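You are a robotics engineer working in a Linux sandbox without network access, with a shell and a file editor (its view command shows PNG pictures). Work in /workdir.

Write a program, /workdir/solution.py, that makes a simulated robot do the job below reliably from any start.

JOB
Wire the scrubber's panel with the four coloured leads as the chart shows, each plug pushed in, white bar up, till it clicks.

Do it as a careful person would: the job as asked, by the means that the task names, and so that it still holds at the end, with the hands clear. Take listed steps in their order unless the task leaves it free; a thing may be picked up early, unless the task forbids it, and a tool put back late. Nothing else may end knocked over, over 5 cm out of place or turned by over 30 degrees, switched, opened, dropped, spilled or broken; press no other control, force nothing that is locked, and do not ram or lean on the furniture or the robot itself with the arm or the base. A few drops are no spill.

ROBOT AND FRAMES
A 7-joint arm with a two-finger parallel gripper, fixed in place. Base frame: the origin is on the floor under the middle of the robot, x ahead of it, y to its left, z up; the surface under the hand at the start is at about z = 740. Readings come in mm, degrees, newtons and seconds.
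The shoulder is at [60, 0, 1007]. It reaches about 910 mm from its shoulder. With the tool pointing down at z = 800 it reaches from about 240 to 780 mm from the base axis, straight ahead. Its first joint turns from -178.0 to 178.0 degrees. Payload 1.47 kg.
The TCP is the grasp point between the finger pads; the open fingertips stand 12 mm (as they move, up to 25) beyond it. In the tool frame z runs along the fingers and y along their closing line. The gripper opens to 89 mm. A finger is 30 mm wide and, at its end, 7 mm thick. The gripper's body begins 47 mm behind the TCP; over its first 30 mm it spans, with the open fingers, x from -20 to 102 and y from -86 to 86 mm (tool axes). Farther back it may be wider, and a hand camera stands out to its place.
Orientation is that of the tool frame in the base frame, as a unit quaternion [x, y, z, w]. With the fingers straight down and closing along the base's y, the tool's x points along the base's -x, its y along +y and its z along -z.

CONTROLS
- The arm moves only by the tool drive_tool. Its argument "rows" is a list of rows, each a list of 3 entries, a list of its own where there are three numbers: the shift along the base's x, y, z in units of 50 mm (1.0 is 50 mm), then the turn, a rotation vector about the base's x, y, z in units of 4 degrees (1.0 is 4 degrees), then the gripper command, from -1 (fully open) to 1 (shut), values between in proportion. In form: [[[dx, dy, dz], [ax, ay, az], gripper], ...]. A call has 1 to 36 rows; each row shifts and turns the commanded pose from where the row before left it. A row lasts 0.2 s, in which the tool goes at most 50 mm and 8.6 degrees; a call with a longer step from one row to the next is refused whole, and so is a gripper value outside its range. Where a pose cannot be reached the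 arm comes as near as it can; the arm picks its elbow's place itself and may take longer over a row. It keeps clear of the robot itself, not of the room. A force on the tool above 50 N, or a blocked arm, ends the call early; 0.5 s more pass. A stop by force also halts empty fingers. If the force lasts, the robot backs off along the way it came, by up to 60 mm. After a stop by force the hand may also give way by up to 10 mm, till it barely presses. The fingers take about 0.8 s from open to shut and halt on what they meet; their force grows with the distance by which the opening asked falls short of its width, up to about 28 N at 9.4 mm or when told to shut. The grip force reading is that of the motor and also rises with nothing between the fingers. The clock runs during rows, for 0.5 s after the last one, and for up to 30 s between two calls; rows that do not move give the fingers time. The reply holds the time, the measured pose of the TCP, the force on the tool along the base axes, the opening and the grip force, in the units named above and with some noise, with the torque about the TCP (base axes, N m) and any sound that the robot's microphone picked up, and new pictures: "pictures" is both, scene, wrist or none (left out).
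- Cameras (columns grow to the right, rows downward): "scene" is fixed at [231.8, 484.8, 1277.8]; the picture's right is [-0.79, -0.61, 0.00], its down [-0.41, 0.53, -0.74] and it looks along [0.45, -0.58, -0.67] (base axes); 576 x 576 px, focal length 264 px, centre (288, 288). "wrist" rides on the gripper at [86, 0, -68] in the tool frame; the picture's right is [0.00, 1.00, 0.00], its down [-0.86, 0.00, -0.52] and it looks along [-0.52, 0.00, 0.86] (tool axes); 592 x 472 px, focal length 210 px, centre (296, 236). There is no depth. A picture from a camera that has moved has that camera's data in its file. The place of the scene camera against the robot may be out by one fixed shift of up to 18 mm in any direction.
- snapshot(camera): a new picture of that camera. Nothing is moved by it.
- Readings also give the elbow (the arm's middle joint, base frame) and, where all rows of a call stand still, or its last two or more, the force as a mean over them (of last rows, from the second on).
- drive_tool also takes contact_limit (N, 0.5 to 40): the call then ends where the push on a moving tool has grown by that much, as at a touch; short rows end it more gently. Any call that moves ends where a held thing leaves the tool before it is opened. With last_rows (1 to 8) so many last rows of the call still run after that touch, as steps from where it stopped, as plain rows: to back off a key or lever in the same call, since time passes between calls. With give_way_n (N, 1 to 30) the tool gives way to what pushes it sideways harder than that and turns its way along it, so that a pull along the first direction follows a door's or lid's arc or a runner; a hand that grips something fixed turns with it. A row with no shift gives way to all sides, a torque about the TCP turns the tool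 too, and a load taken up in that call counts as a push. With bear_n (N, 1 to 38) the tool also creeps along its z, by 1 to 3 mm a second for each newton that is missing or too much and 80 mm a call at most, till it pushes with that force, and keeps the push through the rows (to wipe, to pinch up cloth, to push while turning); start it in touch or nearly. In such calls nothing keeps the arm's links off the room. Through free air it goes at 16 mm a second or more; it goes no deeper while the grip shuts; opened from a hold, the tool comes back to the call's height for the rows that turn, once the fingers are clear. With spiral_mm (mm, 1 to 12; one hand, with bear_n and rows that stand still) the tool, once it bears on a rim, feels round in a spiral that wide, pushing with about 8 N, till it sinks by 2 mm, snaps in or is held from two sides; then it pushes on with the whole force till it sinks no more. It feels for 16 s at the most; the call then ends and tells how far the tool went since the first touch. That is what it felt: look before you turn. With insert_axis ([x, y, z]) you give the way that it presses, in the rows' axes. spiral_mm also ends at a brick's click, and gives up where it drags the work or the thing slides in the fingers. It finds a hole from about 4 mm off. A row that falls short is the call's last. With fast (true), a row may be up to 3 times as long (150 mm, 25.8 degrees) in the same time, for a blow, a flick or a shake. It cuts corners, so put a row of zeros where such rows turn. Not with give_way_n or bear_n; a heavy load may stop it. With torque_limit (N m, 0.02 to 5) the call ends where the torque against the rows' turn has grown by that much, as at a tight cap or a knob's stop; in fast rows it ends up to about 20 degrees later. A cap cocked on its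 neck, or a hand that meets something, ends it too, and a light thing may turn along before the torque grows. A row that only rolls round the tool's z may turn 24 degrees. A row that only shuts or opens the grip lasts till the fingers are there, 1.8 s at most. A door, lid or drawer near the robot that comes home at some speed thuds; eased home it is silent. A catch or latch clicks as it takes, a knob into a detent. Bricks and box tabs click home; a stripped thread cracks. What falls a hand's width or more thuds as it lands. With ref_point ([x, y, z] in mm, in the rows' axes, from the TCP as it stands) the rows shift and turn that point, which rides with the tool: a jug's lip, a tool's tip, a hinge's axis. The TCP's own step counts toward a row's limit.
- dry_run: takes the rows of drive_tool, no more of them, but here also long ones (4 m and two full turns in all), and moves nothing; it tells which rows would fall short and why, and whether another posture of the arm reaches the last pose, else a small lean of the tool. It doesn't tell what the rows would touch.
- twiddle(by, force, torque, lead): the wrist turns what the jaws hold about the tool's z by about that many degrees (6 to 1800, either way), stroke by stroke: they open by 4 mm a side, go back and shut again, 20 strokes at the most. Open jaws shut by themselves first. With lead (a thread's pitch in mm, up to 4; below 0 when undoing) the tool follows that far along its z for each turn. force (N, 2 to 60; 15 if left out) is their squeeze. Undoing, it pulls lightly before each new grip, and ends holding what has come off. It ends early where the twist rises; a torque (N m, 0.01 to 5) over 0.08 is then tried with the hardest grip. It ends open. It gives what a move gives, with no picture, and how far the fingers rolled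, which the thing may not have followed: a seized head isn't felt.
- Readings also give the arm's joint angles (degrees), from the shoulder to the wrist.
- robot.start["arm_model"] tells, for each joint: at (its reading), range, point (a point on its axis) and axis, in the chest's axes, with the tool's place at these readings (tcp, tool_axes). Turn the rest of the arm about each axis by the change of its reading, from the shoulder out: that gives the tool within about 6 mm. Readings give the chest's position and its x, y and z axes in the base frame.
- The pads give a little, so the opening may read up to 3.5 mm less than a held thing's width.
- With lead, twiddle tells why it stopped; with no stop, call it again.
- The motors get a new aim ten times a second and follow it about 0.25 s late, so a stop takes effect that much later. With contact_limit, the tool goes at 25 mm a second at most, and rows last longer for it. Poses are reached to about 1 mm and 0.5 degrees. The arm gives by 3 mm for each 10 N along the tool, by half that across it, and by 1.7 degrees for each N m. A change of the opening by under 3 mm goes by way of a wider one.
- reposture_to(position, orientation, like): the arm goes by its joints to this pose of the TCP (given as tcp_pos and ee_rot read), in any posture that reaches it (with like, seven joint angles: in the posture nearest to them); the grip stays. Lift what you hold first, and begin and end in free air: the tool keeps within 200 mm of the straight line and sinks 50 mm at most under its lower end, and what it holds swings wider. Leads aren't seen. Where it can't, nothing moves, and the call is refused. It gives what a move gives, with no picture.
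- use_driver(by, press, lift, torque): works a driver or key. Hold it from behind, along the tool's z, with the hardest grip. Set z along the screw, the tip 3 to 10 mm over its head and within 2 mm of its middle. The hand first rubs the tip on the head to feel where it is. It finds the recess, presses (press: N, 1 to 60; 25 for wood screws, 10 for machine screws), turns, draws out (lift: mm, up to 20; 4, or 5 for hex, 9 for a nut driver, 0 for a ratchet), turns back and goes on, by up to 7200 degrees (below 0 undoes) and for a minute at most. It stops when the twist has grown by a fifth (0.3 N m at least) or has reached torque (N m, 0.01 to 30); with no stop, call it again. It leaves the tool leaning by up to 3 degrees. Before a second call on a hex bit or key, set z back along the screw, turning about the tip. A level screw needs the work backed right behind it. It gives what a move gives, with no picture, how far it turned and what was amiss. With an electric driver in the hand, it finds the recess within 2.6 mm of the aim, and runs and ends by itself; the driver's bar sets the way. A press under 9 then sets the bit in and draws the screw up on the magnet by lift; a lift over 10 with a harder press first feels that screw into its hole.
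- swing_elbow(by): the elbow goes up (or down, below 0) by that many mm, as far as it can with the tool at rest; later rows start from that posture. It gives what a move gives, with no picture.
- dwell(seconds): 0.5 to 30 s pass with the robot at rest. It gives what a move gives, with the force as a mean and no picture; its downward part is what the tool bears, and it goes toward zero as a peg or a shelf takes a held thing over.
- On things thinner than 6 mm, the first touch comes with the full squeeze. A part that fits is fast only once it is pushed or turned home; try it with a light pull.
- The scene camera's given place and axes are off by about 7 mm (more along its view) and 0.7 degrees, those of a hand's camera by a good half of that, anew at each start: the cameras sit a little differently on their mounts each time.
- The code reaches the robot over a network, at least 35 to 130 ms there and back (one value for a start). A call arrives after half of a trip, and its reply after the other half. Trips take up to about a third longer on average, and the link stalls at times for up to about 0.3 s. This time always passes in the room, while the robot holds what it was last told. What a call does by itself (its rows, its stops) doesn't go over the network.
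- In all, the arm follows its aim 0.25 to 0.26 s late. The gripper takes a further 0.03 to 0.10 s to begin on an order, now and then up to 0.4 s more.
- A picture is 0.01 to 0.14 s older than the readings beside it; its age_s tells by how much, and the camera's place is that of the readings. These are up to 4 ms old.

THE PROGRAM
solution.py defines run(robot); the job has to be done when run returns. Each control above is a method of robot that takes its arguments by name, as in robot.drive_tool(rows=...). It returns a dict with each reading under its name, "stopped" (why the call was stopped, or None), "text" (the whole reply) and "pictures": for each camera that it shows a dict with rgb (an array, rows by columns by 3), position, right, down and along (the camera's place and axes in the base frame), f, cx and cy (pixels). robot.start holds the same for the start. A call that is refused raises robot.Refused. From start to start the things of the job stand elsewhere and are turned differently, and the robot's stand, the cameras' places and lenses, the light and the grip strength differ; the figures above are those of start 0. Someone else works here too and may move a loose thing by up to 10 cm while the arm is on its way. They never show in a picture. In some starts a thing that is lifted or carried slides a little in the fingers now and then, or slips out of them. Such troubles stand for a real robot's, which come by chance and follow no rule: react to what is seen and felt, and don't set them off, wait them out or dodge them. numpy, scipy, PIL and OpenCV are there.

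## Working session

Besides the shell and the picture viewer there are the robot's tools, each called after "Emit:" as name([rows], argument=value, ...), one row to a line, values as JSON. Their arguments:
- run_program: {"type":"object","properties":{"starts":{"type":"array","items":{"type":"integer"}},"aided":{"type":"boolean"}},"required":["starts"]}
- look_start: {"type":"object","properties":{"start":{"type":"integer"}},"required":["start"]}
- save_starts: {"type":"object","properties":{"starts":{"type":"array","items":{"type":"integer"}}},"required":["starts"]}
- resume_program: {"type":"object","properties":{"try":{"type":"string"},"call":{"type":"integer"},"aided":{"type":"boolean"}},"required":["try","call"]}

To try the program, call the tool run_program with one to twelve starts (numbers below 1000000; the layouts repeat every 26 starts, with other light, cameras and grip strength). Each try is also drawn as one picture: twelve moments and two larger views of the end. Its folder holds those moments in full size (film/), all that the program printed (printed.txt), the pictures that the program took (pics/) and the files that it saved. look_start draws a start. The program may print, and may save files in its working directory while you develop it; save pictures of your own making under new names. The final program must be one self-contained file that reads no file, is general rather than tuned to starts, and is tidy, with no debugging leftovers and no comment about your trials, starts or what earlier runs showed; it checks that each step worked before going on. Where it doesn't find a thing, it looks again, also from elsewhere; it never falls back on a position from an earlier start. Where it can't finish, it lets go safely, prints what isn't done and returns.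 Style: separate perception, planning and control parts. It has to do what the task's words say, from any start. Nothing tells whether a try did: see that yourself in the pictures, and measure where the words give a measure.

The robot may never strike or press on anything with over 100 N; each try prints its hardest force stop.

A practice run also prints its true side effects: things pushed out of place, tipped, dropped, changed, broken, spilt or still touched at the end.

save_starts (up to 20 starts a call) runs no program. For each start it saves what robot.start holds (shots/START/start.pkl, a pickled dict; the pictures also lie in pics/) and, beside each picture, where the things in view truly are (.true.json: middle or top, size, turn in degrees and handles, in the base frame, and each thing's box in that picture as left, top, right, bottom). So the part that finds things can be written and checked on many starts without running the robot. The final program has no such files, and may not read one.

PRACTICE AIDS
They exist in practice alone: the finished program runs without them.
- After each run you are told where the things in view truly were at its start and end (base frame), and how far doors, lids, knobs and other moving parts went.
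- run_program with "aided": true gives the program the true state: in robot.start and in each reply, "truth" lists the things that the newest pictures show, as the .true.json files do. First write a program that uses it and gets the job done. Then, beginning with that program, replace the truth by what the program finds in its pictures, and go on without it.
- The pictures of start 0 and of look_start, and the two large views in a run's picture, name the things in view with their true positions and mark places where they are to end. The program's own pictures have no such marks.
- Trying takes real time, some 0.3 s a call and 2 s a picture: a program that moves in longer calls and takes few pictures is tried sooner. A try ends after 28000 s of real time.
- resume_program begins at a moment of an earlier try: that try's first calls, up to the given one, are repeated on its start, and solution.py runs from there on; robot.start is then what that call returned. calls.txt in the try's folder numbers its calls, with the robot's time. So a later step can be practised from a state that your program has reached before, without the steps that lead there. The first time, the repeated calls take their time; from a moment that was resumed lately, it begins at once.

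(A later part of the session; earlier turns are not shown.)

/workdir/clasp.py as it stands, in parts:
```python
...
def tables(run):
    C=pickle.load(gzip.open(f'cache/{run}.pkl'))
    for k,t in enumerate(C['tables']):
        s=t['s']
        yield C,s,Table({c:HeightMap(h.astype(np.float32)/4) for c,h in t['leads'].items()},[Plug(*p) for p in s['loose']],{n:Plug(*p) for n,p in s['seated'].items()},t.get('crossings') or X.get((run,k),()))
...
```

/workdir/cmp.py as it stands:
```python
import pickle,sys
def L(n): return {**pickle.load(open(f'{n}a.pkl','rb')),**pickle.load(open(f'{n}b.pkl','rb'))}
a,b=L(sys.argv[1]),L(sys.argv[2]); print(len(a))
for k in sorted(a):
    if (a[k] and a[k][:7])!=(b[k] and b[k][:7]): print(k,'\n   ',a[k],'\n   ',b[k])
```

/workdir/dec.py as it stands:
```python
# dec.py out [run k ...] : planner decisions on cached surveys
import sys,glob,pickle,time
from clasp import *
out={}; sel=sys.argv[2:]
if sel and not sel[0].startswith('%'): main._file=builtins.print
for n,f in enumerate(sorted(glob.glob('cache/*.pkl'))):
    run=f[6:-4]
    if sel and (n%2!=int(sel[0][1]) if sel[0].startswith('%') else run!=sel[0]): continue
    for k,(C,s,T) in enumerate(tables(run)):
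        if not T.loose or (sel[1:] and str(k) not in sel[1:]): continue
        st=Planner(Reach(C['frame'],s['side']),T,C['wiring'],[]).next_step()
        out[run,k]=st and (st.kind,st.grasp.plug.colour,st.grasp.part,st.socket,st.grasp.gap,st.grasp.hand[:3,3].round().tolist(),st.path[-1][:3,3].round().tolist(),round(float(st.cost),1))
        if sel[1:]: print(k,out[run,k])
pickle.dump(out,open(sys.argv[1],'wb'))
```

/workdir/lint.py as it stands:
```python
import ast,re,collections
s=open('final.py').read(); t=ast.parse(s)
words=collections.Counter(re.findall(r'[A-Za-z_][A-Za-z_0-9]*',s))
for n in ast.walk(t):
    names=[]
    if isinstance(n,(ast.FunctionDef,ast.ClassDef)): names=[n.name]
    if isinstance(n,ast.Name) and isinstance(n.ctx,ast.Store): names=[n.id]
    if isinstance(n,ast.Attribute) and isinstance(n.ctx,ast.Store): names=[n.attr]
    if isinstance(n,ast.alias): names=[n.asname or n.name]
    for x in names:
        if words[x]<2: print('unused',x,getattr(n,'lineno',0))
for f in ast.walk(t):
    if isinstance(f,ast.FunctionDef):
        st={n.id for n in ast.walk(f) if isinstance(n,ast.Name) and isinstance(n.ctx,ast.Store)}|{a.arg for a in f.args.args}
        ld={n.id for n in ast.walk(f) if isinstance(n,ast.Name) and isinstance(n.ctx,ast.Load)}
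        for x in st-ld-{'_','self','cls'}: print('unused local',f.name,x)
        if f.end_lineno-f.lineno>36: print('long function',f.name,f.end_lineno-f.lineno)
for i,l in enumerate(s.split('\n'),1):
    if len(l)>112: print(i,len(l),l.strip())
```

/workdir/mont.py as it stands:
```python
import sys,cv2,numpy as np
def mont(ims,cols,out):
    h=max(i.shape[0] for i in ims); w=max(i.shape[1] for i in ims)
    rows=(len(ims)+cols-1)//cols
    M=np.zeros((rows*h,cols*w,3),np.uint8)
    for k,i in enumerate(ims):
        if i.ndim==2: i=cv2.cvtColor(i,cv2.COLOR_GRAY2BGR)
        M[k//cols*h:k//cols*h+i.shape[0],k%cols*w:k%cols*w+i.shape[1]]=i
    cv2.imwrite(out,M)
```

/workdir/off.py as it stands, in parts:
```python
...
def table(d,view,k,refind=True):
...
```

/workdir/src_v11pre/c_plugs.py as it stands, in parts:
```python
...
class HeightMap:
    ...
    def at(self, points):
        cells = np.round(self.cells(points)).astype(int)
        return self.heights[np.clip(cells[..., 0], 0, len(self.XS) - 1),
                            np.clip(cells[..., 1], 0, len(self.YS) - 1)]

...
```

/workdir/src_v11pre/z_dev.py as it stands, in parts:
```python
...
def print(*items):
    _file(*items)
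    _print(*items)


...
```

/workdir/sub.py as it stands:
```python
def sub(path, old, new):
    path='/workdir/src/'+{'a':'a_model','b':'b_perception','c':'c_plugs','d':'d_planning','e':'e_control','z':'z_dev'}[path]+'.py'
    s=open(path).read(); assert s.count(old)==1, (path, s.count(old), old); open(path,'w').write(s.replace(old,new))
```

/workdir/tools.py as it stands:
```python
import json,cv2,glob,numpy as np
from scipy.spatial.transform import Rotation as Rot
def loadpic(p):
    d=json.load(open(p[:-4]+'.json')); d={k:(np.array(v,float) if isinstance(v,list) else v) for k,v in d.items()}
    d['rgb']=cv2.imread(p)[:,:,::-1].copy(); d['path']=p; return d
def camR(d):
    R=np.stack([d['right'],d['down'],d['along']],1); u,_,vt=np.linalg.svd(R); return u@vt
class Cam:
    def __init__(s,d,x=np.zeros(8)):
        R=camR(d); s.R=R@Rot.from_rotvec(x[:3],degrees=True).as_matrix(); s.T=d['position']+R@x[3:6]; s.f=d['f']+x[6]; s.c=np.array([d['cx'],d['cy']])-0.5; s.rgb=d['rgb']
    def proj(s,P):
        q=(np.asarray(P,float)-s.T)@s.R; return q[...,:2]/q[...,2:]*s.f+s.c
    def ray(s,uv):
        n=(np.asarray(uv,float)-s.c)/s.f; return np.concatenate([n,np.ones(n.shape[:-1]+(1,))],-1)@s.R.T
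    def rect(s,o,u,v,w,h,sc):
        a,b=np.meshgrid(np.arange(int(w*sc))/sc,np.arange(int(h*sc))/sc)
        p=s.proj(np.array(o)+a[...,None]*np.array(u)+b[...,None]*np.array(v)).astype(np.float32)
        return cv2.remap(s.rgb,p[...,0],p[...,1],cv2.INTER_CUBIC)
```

```bash
cd /workdir && cat sub.py build.sh final.sh && grep -n "def trace_cable" -A28 src/*.py && ls cache | tr '\n' ' ' && cat cache.py
```

```text
def sub(path, old, new):
    path='/workdir/src/'+{'a':'a_model','b':'b_perception','c':'c_plugs','d':'d_planning','e':'e_control','z':'z_dev'}[path]+'.py'
    s=open(path).read(); assert s.count(old)==1, (path, s.count(old), old); open(path,'w').write(s.replace(old,new))
cd /workdir; cat src/*.py > main.py
cd /workdir; cat src/[a-e]*.py | grep -vE '^\s*log(_[a-z]+)?\(' > final.py; python3 -m py_compile final.py && wc -l final.py
src/c_plugs.py:459:def trace_cable(lead, plug, length=220.0):
src/c_plugs.py-460-    """Poses along the cable from this plug's tail on, each with its x axis toward the plug."""
src/c_plugs.py-461-    if plug.vague:
src/c_plugs.py-462-        guesses = (Plug(plug.colour, pose(plug.place, yaw), 1.0) for yaw in range(0, 360, 20))
src/c_plugs.py-463-        return max((trace_cable(lead, guess, length) for guess in guesses),
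src/c_plugs.py-464-                   key=lambda course: distance(course[:12][-1], plug.pose) if course else 0)
src/c_plugs.py-465-    support = HeightMap(cv2.GaussianBlur((lead.heights > 0).astype(np.float32), (0, 0), 1.2))
src/c_plugs.py-466-    point, yaw = transform(plug.pose, [PLUG_TAIL, 0, 0]), heading(plug.pose)
src/c_plugs.py-467-    turns = np.arange(-30.0, 31, 5)
src/c_plugs.py-468-    course, unseen = [], []
src/c_plugs.py-469-    while len(course) * CABLE_STEP < length and len(unseen) < 4:
src/c_plugs.py-470-        steps = CABLE_STEP * direction(yaw + turns)
src/c_plugs.py-471-        scores = sum(support.at(point - ahead * steps) for ahead in (1, 1.5, 2)) / 3
src/c_plugs.py-472-        yaw += turns[(scores - 0.003 * np.abs(turns)).argmax()]
src/c_plugs.py-473-        point = point - CABLE_STEP * direction(yaw)
src/c_plugs.py-474-        unseen.append(pose([*point[:2], max(lead.at(point), 4) - 2], yaw))
src/c_plugs.py-475-        if support.at(point) > 0.3:
src/c_plugs.py-476-            course, unseen = course + unseen, []
src/c_plugs.py-477-    return course
src/c_plugs.py-478-
src/c_plugs.py-479-
src/c_plugs.py-480-def upper_lead(views, place, colours):
src/c_plugs.py-481-    """Which of two leads that meet here lies on top, or None: it runs on and cuts the other in two."""
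src/c_plugs.py-482-    window = place + plane_grid(np.arange(-20.0, 21), np.arange(-20.0, 21), 0)
src/c_plugs.py-483-    views = [view for view in views if view.sees(view.project(window)).mean() > 0.9]
src/c_plugs.py-484-    votes = set()
src/c_plugs.py-485-    for view in sorted(views, key=lambda view: np.linalg.norm(view.camera[:3, 3] - place))[:2]:
src/c_plugs.py-486-        masks = [view.read(view.leads[colour], view.project(window)) > 0.5 for colour in colours]
src/c_plugs.py-487-        counts = []
020_start27.pkl 020_start28.pkl 020_start30.pkl 020_start37.pkl 020_start38.pkl 020_start39.pkl 020_start47.pkl 020_start48.pkl 020_start50.pkl 020_start51.pkl 020_start55.pkl 020_start66.pkl 025_start53.pkl 025_start54.pkl 025_start56.pkl 025_start63.pkl 025_start64.pkl 025_start65.pkl 025_start73.pkl 025_start74.pkl 025_start76.pkl 025_start77.pkl 025_start81.pkl 025_start92.pkl 026_start26.pkl 026_start31.pkl 026_start32.pkl 026_start34.pkl 026_start35.pkl 026_start36.pkl 026_start41.pkl 026_start42.pkl 026_start43.pkl 026_start44.pkl 026_start45.pkl 026_start59.pkl 029_start100.pkl 029_start102.pkl 029_start103.pkl 029_start107.pkl 029_start118.pkl 029_start46.pkl 029_start49.pkl 029_start57.pkl 029_start68.pkl 029_start80.pkl 029_start89.pkl 029_start91.pkl 031_start106.pkl 031_start132.pkl 031_start143.pkl 031_start83.pkl 036_start157.pkl 036_start158.pkl 036_start159.pkl 036_start160.pkl 036_start161.pkl 036_start167.pkl 036_start168.pkl 036_start169.pkl 036_start170.pkl 036_start178.pkl 036_start180.pkl 036_start181.pkl 038_start210.pkl # cache tables of recorded surveys
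import glob,pickle,sys,os
from off import *
for d in sorted(glob.glob('runs/0*_start*')):
    run=d[5:]
    if len(sys.argv)>3 and run.split("start")[1] not in sys.argv[3:]: continue
    if int(run[:3])<int(sys.argv[1]) or int(run[:3])>int(sys.argv[2]) or not os.path.exists(d+'/dev.pkl') or os.path.exists(f'cache/{run}.pkl'): continue
    try: D,view=load(run)
    except Exception as e: continue
    if len(D['surveys'])<8: continue
    out=[]
    for k,s in enumerate(D['surveys']):
        S,T=table(D,view,k,False)
        out.append(dict(crossings=find_crossings(S,T.leads,T.loose),leads={c:np.round(m.heights*4).astype(np.uint8) for c,m in T.leads.items()},s=s))
    import gzip
    pickle.dump(dict(frame=D['frame'],wiring=D['wiring'],tables=out),gzip.open(f'cache/{run}.pkl','wb'))
    print(run,len(out),flush=True)
```

```bash
cd /workdir && export OMP_NUM_THREADS=1 && ls runs/039_start212 && cat off.py | head -40 && (timeout 500 python3 cache.py 39 39 212 238 264 & timeout 500 python3 cache.py 39 39 236 262 288; wait)
```

```text
calls.txt
dev.pkl
film.png
log.txt
printed.txt
solution.py
# offline replay of a run's surveys:  off.py run [survey numbers]
import sys,pickle,glob,time,json,cv2,numpy as np
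from main import *
import main; main._file=main._print; print=main._print
from tools import loadpic
def load(run):
    d=pickle.load(open(f'runs/{run}/dev.pkl','rb'))
    L=sorted(glob.glob(f'runs/{run}/pics/*_wrist.png'),key=lambda p:int(p.split('/')[-1].split('_')[0]))[1:]
    def view(i):
        v=View(loadpic(L[i]),d['views'][i][1]); v.camera=inverse(d['frame'])@v.reported@d['mount']; v.sort_colours(d['tc']); return v
    return d,view
def table(d,view,k,refind=True):
    s=d['surveys'][k]; S=[view(i) for i in range(s['first'],s['last']+1)]; W=d['wiring']
    seated={n:Plug(*p) for n,p in s['seated'].items()}
    loose=[Plug(*p) for p in s['loose']]
    if refind:
        known=[Plug(*p) for p in d['surveys'][k-1]['loose']] if k else []
        loose=[]
        for col in COLOURS:
            n=sum(w==col and j not in seated for j,w in enumerate(W)); loose+=find_plugs(S,col,n,seated,known) if n else []
    return S,Table(map_leads(S),loose,seated)
if __name__=='__main__':
    d,view=load(sys.argv[1])
    for k in map(int,sys.argv[2:]):
        t=time.time(); S,T=table(d,view,k); t1=time.time()
        print('--- survey',k,'seated',sorted(T.seated))
        for p in d['surveys'][k]['loose']: print('  was',describe(Plug(*p)))
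        for p in T.loose: print('  now',describe(p))
        st=Planner(Reach(d['frame'],d['surveys'][k]['side']),T,d['wiring'],[]).next_step()
        class A: reply={'time_s':0}
        if st: log_step(st,A)
        print('times %.1f %.1f'%(t1-t,time.time()-t1))Traceback (most recent call last):
Traceback (most recent call last):
  File "/workdir/cache.py", line 13, in <module>
    S,T=table(D,view,k,False)
        ~~~~~^^^^^^^^^^^^^^^^
  File "/workdir/off.py", line 13, in table
    s=d['surveys'][k]; S=[view(i) for i in range(s['first'],s['last']+1)]; W=d['wiring']
                          ~~~~^^^
  File "/workdir/off.py", line 10, in view
    v=View(loadpic(L[i]),d['views'][i][1]); v.camera=inverse(d['frame'])@v.reported@d['mount']; v.sort_colours(d['tc']); return v
                   ~^^^
IndexError: list index out of range
  File "/workdir/cache.py", line 13, in <module>
    S,T=table(D,view,k,False)
        ~~~~~^^^^^^^^^^^^^^^^
  File "/workdir/off.py", line 13, in table
    s=d['surveys'][k]; S=[view(i) for i in range(s['first'],s['last']+1)]; W=d['wiring']
                          ~~~~^^^
  File "/workdir/off.py", line 10, in view
    v=View(loadpic(L[i]),d['views'][i][1]); v.camera=inverse(d['frame'])@v.reported@d['mount']; v.sort_colours(d['tc']); return v
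                   ~^^^
IndexError: list index out of range
```

```bash
cd /workdir && export OMP_NUM_THREADS=1 && ls -la d?a.pkl d?b.pkl && python3 - <<'E'
from sub import sub
sub('d','''    @functools.cached_property
    def overlying(self):
''','''    @functools.cached_property
    def crossings(self):
        """The upper and the lower colour at each crossing along the cable, from this plug on."""
        course = np.array([piece[:2, 3] for piece in [self.plug.pose] + self.own_cable])
        met = []
        for place, upper, lower in self.table.crossings:
            gaps = np.linalg.norm(course - place[:2], axis=1)
            if self.plug.colour in (upper, lower) and gaps.min() < 10:
                met.append((gaps.argmin(), upper, lower))
        return [(upper, lower) for _, upper, lower in sorted(met)]

    @functools.cached_property
    def overlying(self):
''')
sub('d','''        return [colour for colour, lead in self.table.leads.items()
                if self.plug.place[2] < 20 and (lead.at(near).max(axis=1) > own + 1).any()]
''','''        higher = {colour for colour, lead in self.table.leads.items()
                  if self.plug.place[2] < 20 and (lead.at(near).max(axis=1) > own + 1).any()}
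        return higher | {upper for upper, lower in self.crossings if lower == self.plug.colour}
''')
sub('d','''        course = np.array([piece[:2, 3] for piece in [self.plug.pose] + self.own_cable])
        met = []
        for place, upper, lower in self.table.crossings:
            gaps = np.linalg.norm(course - place[:2], axis=1)
            if {upper, lower} == {colour, self.plug.colour} and gaps.min() < 10:
                met.append((gaps.argmin(), upper))
        on_top = [upper for upper, _ in itertools.groupby(upper for _, upper in sorted(met))]
        return on_top == [self.plug.colour, colour]
''','''        on_top = (upper for upper, lower in self.crossings if colour in (upper, lower))
        return [upper for upper, _ in itertools.groupby(on_top)] == [self.plug.colour, colour]
''')
E
sh build.sh; time (timeout 560 python3 dec.py d4a.pkl %0 & timeout 560 python3 dec.py d4b.pkl %1; wait); python3 cmp.py d3 d4
```

```text
-rw-r--r-- 1 agent agent 20054 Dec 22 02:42 d0a.pkl
-rw-r--r-- 1 agent agent 23623 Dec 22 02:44 d0b.pkl
-rw-r--r-- 1 agent agent 20054 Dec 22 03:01 d1a.pkl
-rw-r--r-- 1 agent agent 23622 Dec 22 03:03 d1b.pkl
-rw-r--r-- 1 agent agent 20054 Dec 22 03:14 d2a.pkl
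-rw-r--r-- 1 agent agent 23622 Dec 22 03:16 d2b.pkl
-rw-r--r-- 1 agent agent 25923 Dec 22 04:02 d3a.pkl
-rw-r--r-- 1 agent agent 30917 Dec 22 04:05 d3b.pkl
549
('020_start28', 0) 
    ('insert', 'green', 'body', 7, 36.0, [-89.0, -85.0, 26.0], [-39.0, -290.0, 57.0], 0.5) 
    ('lay', 'red', 'body', None, 36.0, [-80.0, 69.0, 26.0], [-75.0, -34.0, 28.0], -18.7)
('020_start30', 0) 
    ('insert', 'red', 'body', 0, 36.0, [-124.0, 152.0, 26.0], [-39.0, 290.0, 57.0], 0.5) 
    ('lay', 'green', 'body', None, 36.0, [-79.0, -7.0, 26.0], [-135.0, 78.0, 27.0], -17.5)
('025_start54', 0) 
    ('insert', 'green', 'body', 7, 36.0, [-89.0, -85.0, 26.0], [-39.0, -290.0, 57.0], 0.6) 
    ('lay', 'red', 'body', None, 36.0, [-80.0, 69.0, 26.0], [-75.0, -34.0, 28.0], -18.8)
('025_start56', 0) 
    ('insert', 'red', 'body', 0, 36.0, [-124.0, 152.0, 26.0], [-39.0, 290.0, 58.0], 0.0) 
    ('lay', 'green', 'body', None, 36.0, [-79.0, -7.0, 27.0], [-165.0, 42.0, 27.0], -18.1)
('025_start56', 9) 
    ('drag', 'green', 'cable', None, 22.0, [-100.0, -26.0, 25.0], [-134.0, -54.0, 26.0], 25.5) 
    ('drag', 'green', 'cable', None, 22.0, [-100.0, -26.0, 25.0], [-181.0, -92.0, 26.0], 30.1)
('025_start56', 10) 
    ('drag', 'green', 'cable', None, 22.0, [-100.0, -25.0, 25.0], [-135.0, -53.0, 26.0], 24.8) 
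    ('drag', 'green', 'cable', None, 22.0, [-104.0, -36.0, 25.0], [-187.0, -101.0, 26.0], 28.7)
('025_start65', 6) 
    ('lay', 'red', 'body', None, 26.0, [-81.0, -84.0, 46.0], [-96.0, 105.0, 32.0], 12.8) 
    ('insert', 'yellow', 'body', 6, 36.0, [-83.0, -205.0, 27.0], [-39.0, -190.0, 57.0], 20.0)
('025_start92', 13) 
    ('lay', 'green', 'body', None, 36.0, [-102.0, -42.0, 63.0], [-67.0, -92.0, 38.0], 10.7) 
    ('drag', 'green', 'body', None, 36.0, [-102.0, -42.0, 63.0], [-95.0, -116.0, 40.0], 18.0)
('025_start92', 15) 
    ('insert', 'green', 'body', 5, 31.0, [-119.0, -42.0, 60.0], [-39.0, -75.0, 64.0], 7.0) 
    ('drag', 'green', 'body', None, 36.0, [-110.0, -26.0, 60.0], [-185.0, -24.0, 37.0], 16.2)
('029_start80', 0) 
    ('insert', 'green', 'body', 7, 36.0, [-89.0, -85.0, 26.0], [-39.0, -290.0, 57.0], 0.0) 
    ('lay', 'red', 'body', None, 36.0, [-80.0, 69.0, 26.0], [-105.0, -4.0, 28.0], -18.8)
real	3m40.311s
user	6m14.976s
sys	0m1.400s
```

```bash
cd /workdir && export OMP_NUM_THREADS=1 && cat top.py; python3 dec.py /dev/null 025_start65 6; python3 dec.py /dev/null 025_start92 13 15; python3 - <<'E'
from clasp import *
for run,ks in (('025_start65',[6]),('025_start92',[13,15])):
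    for k,(C,s,T) in enumerate(tables(run)):
        if k in ks: print(run,k,[(p.round()[:2],u,l) for p,u,l in T.crossings], C['wiring'], sorted(T.seated))
E
```

```text
# top.py run k... : draws cached lead maps from above
import sys,cv2
from clasp import *
from mont import mont
run=sys.argv[1]; ks=list(map(int,sys.argv[2:])); ims=[]
BGR=dict(red=(40,40,230),blue=(230,120,30),yellow=(0,210,230),green=(40,170,40))
for k,(C,s,T) in enumerate(tables(run)):
    if k not in ks: continue
    xs=np.arange(30,-330,-1.0); ys=np.arange(400,-400,-1.0)
    P=np.stack([*np.meshgrid(xs,ys,indexing='ij'),np.zeros((len(xs),len(ys)))],-1).reshape(-1,3)
    H=np.array([T.leads[c].at(P) for c in COLOURS]); im=np.full((len(P),3),235,np.uint8)
    for i,c in enumerate(COLOURS):
        m=(H.argmax(0)==i)&(H[i]>0); im[m]=(np.array(BGR[c])[None]*np.clip(0.65+H[i][m,None]/60,0,1.1)).clip(0,255)
    im=im.reshape(len(xs),len(ys),3).copy()
    px=lambda p:(int(400-p[1]),int(30-p[0]))
    for p in T.loose+list(T.seated.values()):
        cv2.polylines(im,[np.array([px(q) for q in transform(p.pose,np.array([[-12,-11,0],[12,-11,0],[22,0,0],[12,11,0],[-12,11,0.]]))])],True,(0,0,0),1)
    for j,y in enumerate(SOCKET_Y): cv2.putText(im,str(j),px((12,y+5)),0,0.5,BGR[C['wiring'][j]],2)
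    cv2.putText(im,f'{run} {k}',(5,350),0,0.6,(0,0,0),1); ims.append(im)
mont(ims,2,'v/a.png')
      option red 3 regret 0.0 cover 0.0 burden 0.0 None
      option yellow 6 regret 18.0 cover 0.0 burden 0.0 2.0
      option green 7 regret 20.0 cover 1.6 burden 12.0 41.9
         drag (np.float64(12.807078267279806), np.float64(2.745010334882073), array([-81., -84.,  46.]), array([-126.,  -81.,   40.])) lay 4.747778978671713 2
      remedy red 3 ('drag', 'body', 22.8)
6 ('insert', 'yellow', 'body', 6, 36.0, [-83.0, -205.0, 27.0], [-39.0, -190.0, 57.0], 20.0)
      option green 5 regret 0.0 cover 0.0 burden 0.0 None
         drag (np.float64(3.3740062983268277), np.float64(0.0), array([-102.,  -42.,   63.]), array([ -95., -116.,   40.])) lay 1.2271863585079137 1
      remedy green 5 ('drag', 'body', 13.4)
13 ('drag', 'green', 'body', None, 36.0, [-102.0, -42.0, 63.0], [-95.0, -116.0, 40.0], 18.0)
      option green 5 regret 0.0 cover 0.0 burden 0.0 7.0
         drag (np.float64(8.291108614355286), np.float64(4.0), array([-110.,  -26.,   60.]), array([-185.,  -24.,   37.])) lay 4.504034325883317 1
      remedy green 5 ('drag', 'body', 10.3)
15 ('drag', 'green', 'body', None, 36.0, [-110.0, -26.0, 60.0], [-185.0, -24.0, 37.0], 16.2)
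025_start65 6 [(array([-98.,  66.]), 'yellow', 'red'), (array([-72., -66.]), 'green', 'red'), (array([-112.,  164.]), 'blue', 'red'), (array([-106.,  194.]), 'blue', 'red'), (array([-78., -16.]), 'blue', 'red'), (array([-174.,   -2.]), 'yellow', 'green'), (array([-156.,   32.]), 'blue', 'yellow')] ('red', 'blue', 'yellow', 'red', 'blue', 'green', 'yellow', 'green') [0, 1, 2, 4, 5]
025_start92 13 [(array([-70.,  40.]), 'yellow', 'red'), (array([-120.,   72.]), 'red', 'blue'), (array([-136., -100.]), 'green', 'yellow'), (array([-114.,  -54.]), 'blue', 'green'), (array([-112.,  -76.]), 'blue', 'green'), (array([-104.,  -68.]), 'blue', 'green'), (array([-96., -48.]), 'blue', 'green')] ('red', 'blue', 'yellow', 'red', 'blue', 'green', 'yellow', 'green') [0, 1, 2, 3, 4, 6, 7]
025_start92 15 [(array([-78.,  42.]), 'yellow', 'red'), (array([-124.,   76.]), 'red', 'blue'), (array([-140., -104.]), 'green', 'yellow'), (array([-98., -44.]), 'yellow', 'blue'), (array([-124.,  -52.]), 'blue', 'green'), (array([-110.,  -64.]), 'blue', 'green'), (array([-114.,  -60.]), 'blue', 'green'), (array([-112.,  -58.]), 'blue', 'green')] ('red', 'blue', 'yellow', 'red', 'blue', 'green', 'yellow', 'green') [0, 1, 2, 3, 4, 6, 7]
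```

```bash
cd /workdir && export OMP_NUM_THREADS=1 && python3 top.py 025_start92 12 13 14 15 16 && cp v/a.png v/b.png && python3 top.py 025_start65 5 6 7 8; grep -E "^(STEP|Setb|SURVEY)" runs/025_start92/log.txt | cut -c1-170 | tail -22;  grep -E "^(STEP|Setb|SURVEY)" runs/025_start65/log.txt | cut -c1-170 | tail -22
```

```text
Setback with a green plug: the plug is no longer where it was
SURVEY 12 views 74 to 76 t 680.9 seated [0, 1, 2, 3, 4, 6, 7] home [0, 1, 2, 3, 4, 6, 7]
STEP lay green body -> None side -1 gap 30.0 cost 1.0/12.6 hand [-97. -48.  57.] [-150.   21.  -27.] to [ -68. -146.   36.] t 680.9
Setback with a green plug: the plug is no longer where it was
SURVEY 13 views 78 to 80 t 708.3 seated [0, 1, 2, 3, 4, 6, 7] home [0, 1, 2, 3, 4, 6, 7]
STEP lay green body -> None side -1 gap 36.0 cost 0.0/13.8 hand [-102.  -42.   63.] [-141.   23.    7.] to [-187.  -62.   38.] t 708.3
Setback with a green plug: the arm was stopped: stopped in row 6: the force on the tool changed by as much as was asked; the commanded pose now lies on the row's line, as
SURVEY 14 views 82 to 84 t 754.1 seated [0, 1, 2, 3, 4, 6, 7] home [0, 1, 2, 3, 4, 6, 7]
STEP lay green body -> None side -1 gap 30.0 cost 2.7/16.3 hand [-118.  -30.   61.] [-120.   18.   13.] to [-106. -117.   39.] t 754.1
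Setback with a green plug: the plug is no longer where it was
SURVEY 15 views 86 to 88 t 796.2 seated [0, 1, 2, 3, 4, 6, 7] home [0, 1, 2, 3, 4, 6, 7]
STEP insert green body -> 5 side 1 gap 31.0 cost 6.5/7.0 hand [-119.  -42.   60.] [ 59. -20.   0.] to [-39. -75.  64.] t 796.2
Setback with a green plug: the fingers did not close squarely on the plug's body alone
SURVEY 16 views 90 to 92 t 832.8 seated [0, 1, 2, 3, 4, 6, 7] home [0, 1, 2, 3, 4, 6, 7]
STEP drag green cable -> None side 1 gap 22.0 cost 6.5/16.7 hand [-174. -144.   25.] [41.  0.  0.] to [-135. -209.   26.] t 832.8
SURVEY 17 views 93 to 95 t 865.5 seated [0, 1, 2, 3, 4, 6, 7] home [0, 1, 2, 3, 4, 6, 7]
STEP drag green cable -> None side 1 gap 22.0 cost 5.0/16.1 hand [-162. -166.   25.] [58.  0.  0.] to [ -95. -199.   26.] t 865.5
SURVEY 18 views 96 to 98 t 898.0 seated [0, 1, 2, 3, 4, 6, 7] home [0, 1, 2, 3, 4, 6, 7]
STEP drag green cable -> None side 1 gap 22.0 cost 5.5/16.0 hand [-138. -193.   25.] [34.  0.  0.] to [ -91. -251.   26.] t 898.0
SURVEY 19 views 99 to 101 t 930.5 seated [0, 1, 2, 3, 4, 6, 7] home [0, 1, 2, 3, 4, 6, 7]
STEP insert green body -> 5 side 1 gap 36.0 cost 0.2/0.2 hand [ -64. -143.   27.] [32.  0.  0.] to [-41. -75.  56.] t 930.5
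SURVEY 20 views 104 to 108 t 982.6 seated [0, 1, 2, 3, 4, 5, 6, 7] home [0, 1, 2, 3, 4, 5, 6, 7]
STEP insert yellow body -> 2 side 1 gap 31.0 cost 9.3/12.8 hand [ -42. -271.   26.] [27.  0.  0.] to [-39.  75.  57.] t 149.6
SURVEY 2 views 22 to 27 t 242.1 seated [0, 2] home [0, 2]
STEP insert green body -> 5 side 1 gap 36.0 cost 0.0/0.0 hand [-71. -35.  26.] [-16.   0.   0.] to [-39. -75.  57.] t 242.1
SURVEY 3 views 30 to 34 t 303.9 seated [0, 2, 5] home [0, 2, 5]
STEP drag blue cable -> None side 1 gap 22.0 cost 2.5/14.5 hand [-155.  191.   25.] [33.  0.  0.] to [-193.  167.   26.] t 303.9
SURVEY 4 views 35 to 39 t 352.3 seated [0, 2, 5] home [0, 2, 5]
STEP insert blue body -> 4 side 1 gap 36.0 cost 0.0/0.0 hand [-162.  186.   26.] [32.  0.  0.] to [-39. -25.  57.] t 352.3
SURVEY 5 views 42 to 46 t 429.9 seated [0, 2, 4, 5] home [0, 2, 4, 5]
STEP insert blue body -> 1 side 1 gap 36.0 cost 0.0/0.0 hand [-169.  227.   26.] [74.  0.  0.] to [-39. 190.  57.] t 429.9
SURVEY 6 views 49 to 52 t 485.1 seated [0, 1, 2, 4, 5] home [0, 1, 2, 4, 5]
STEP lay red body -> None side 1 gap 25.0 cost 2.7/13.3 hand [-81. -84.  46.] [86.  0. 25.] to [-66. 105.  32.] t 485.1
SURVEY 7 views 54 to 57 t 541.1 seated [0, 1, 2, 4, 5] home [0, 1, 2, 4, 5]
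STEP lay red body -> None side -1 gap 25.0 cost 12.3/18.9 hand [-81. 114.  35.] [-10.  -6. -33.] to [-87. 156.  36.] t 541.1
SURVEY 8 views 59 to 63 t 600.2 seated [0, 1, 2, 4, 5] home [0, 1, 2, 4, 5]
STEP insert red body -> 3 side -1 gap 31.0 cost 4.4/4.4 hand [-67. 117.  34.] [ 3.  3. 24.] to [-42.  25.  60.] t 600.2
SURVEY 9 views 66 to 68 t 648.9 seated [0, 1, 2, 3, 4, 5] home [0, 1, 2, 3, 4, 5]
STEP lay green body -> None side -1 gap 36.0 cost 8.1/21.7 hand [ -89. -127.   26.] [-24.   0.   0.] to [ -57. -263.   28.] t 648.9
SURVEY 10 views 70 to 72 t 691.7 seated [0, 1, 2, 3, 4, 5] home [0, 1, 2, 3, 4, 5]
STEP insert green body -> 7 side 1 gap 36.0 cost 0.0/0.6 hand [ -68. -260.   26.] [-32.   0.   0.] to [ -39. -290.   57.] t 691.7
SURVEY 11 views 75 to 77 t 744.7 seated [0, 1, 2, 3, 4, 5, 7] home [0, 1, 2, 3, 4, 5, 7]
STEP insert yellow body -> 6 side -1 gap 36.0 cost 4.7/7.6 hand [-222. -126.   29.] [-93. -14.  -0.] to [ -50. -190.   59.] t 744.7
SURVEY 12 views 80 to 84 t 807.1 seated [0, 1, 2, 3, 4, 5, 6, 7] home [0, 1, 2, 3, 4, 5, 6, 7]
```

View /workdir/v/b.png

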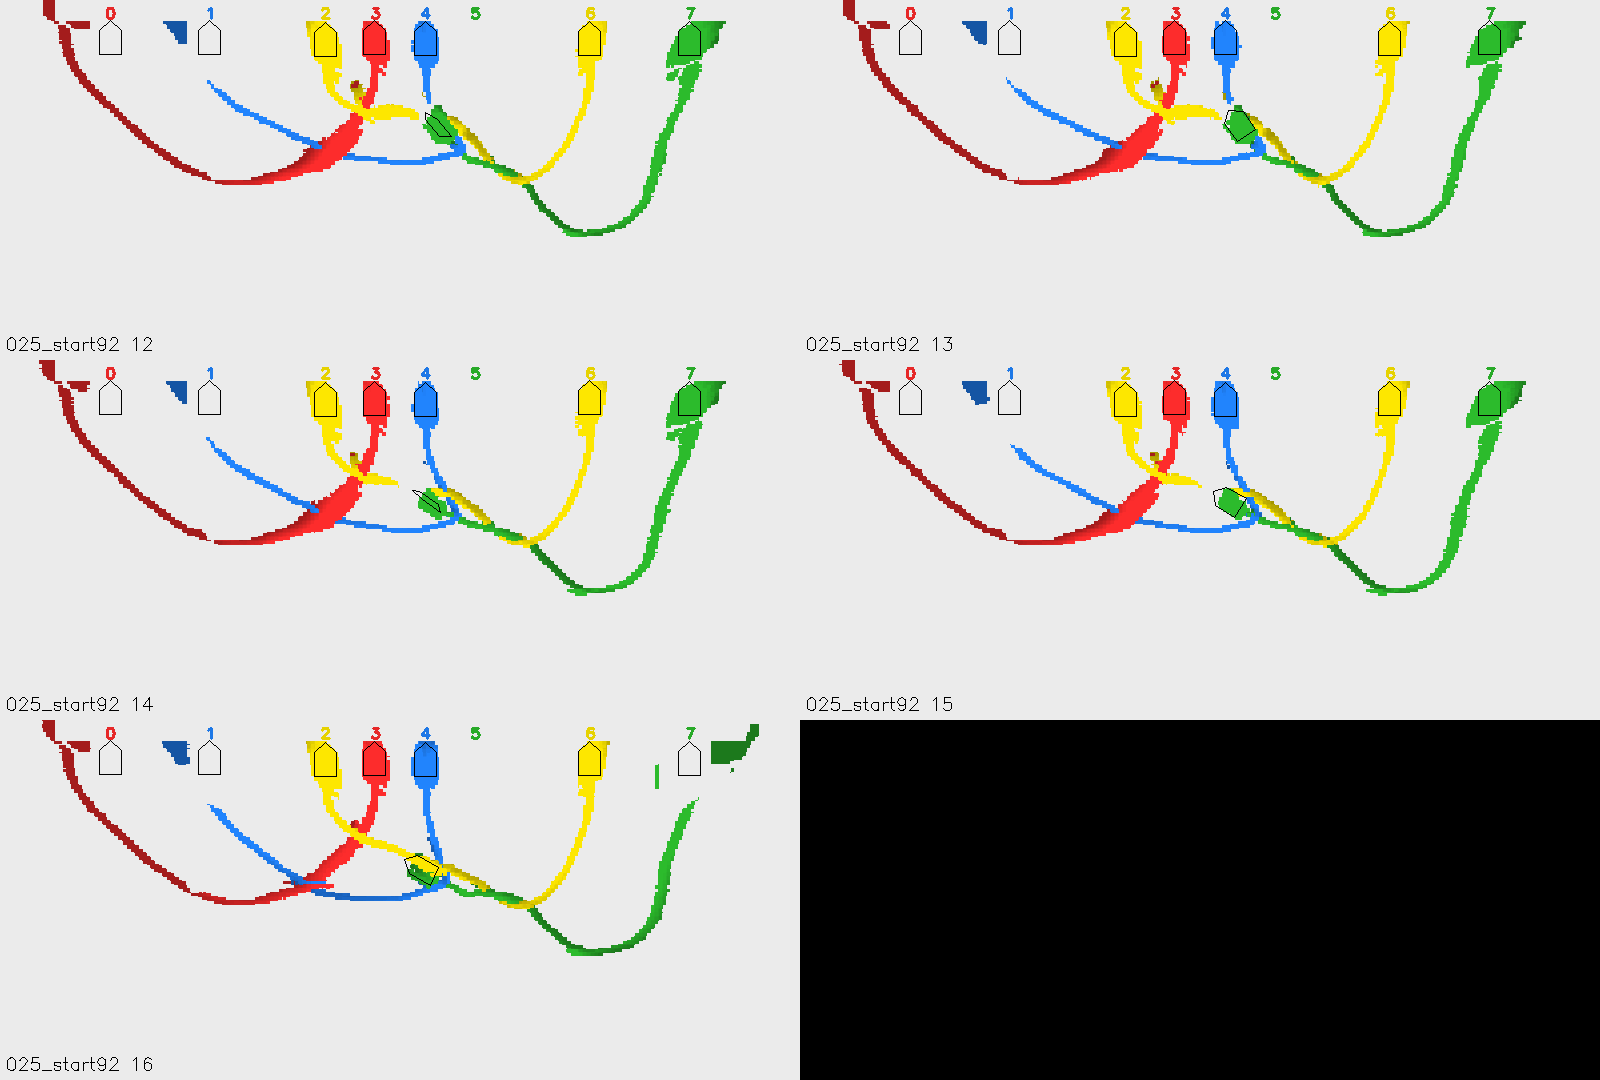

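View /workdir/v/a.png

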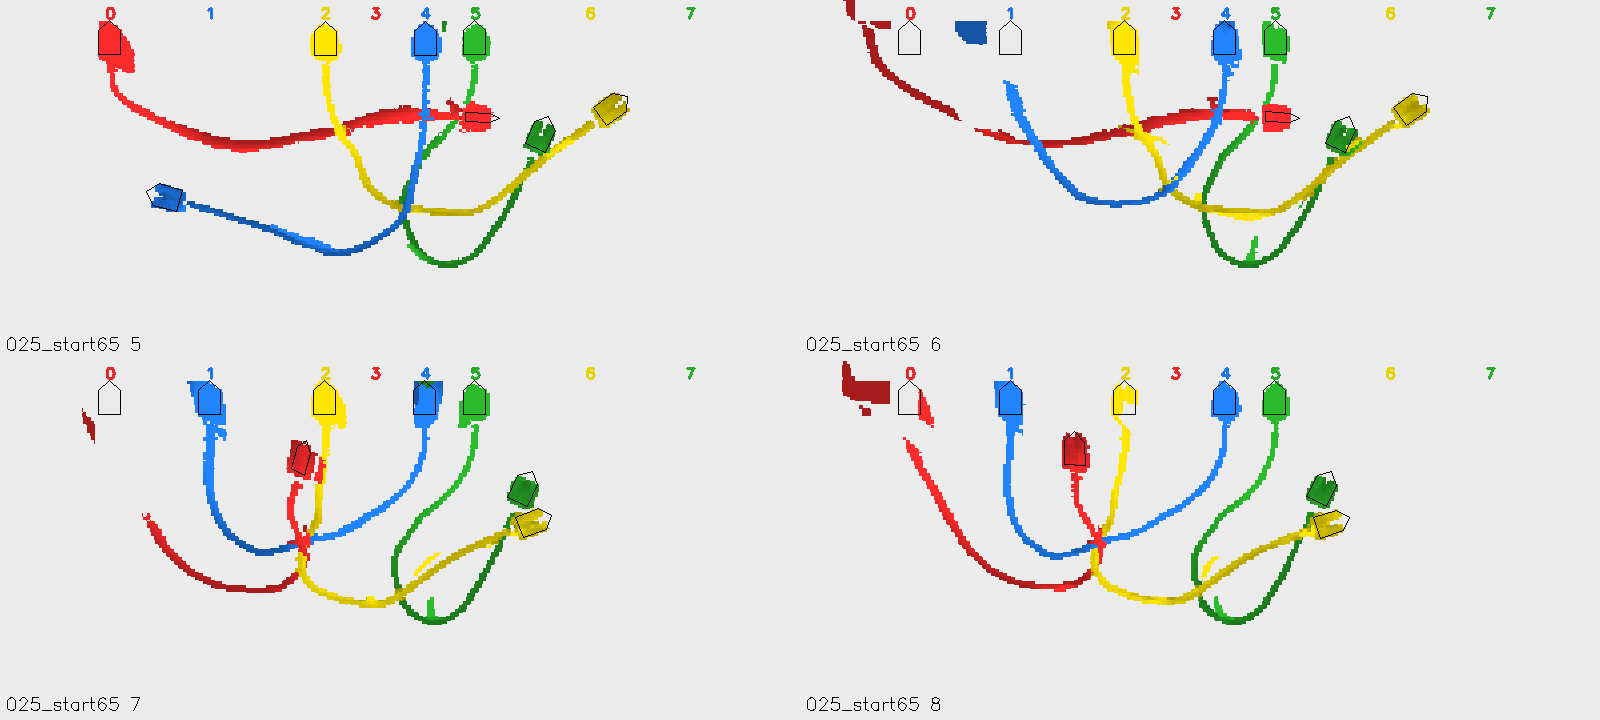

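```bash
cd /workdir && sh build.sh && cp main.py solution.py && sh final.sh && python3 lint.py; cp -r src src_v11
```

```text
2053 final.py
long function regrets 40
long function draw 37
```

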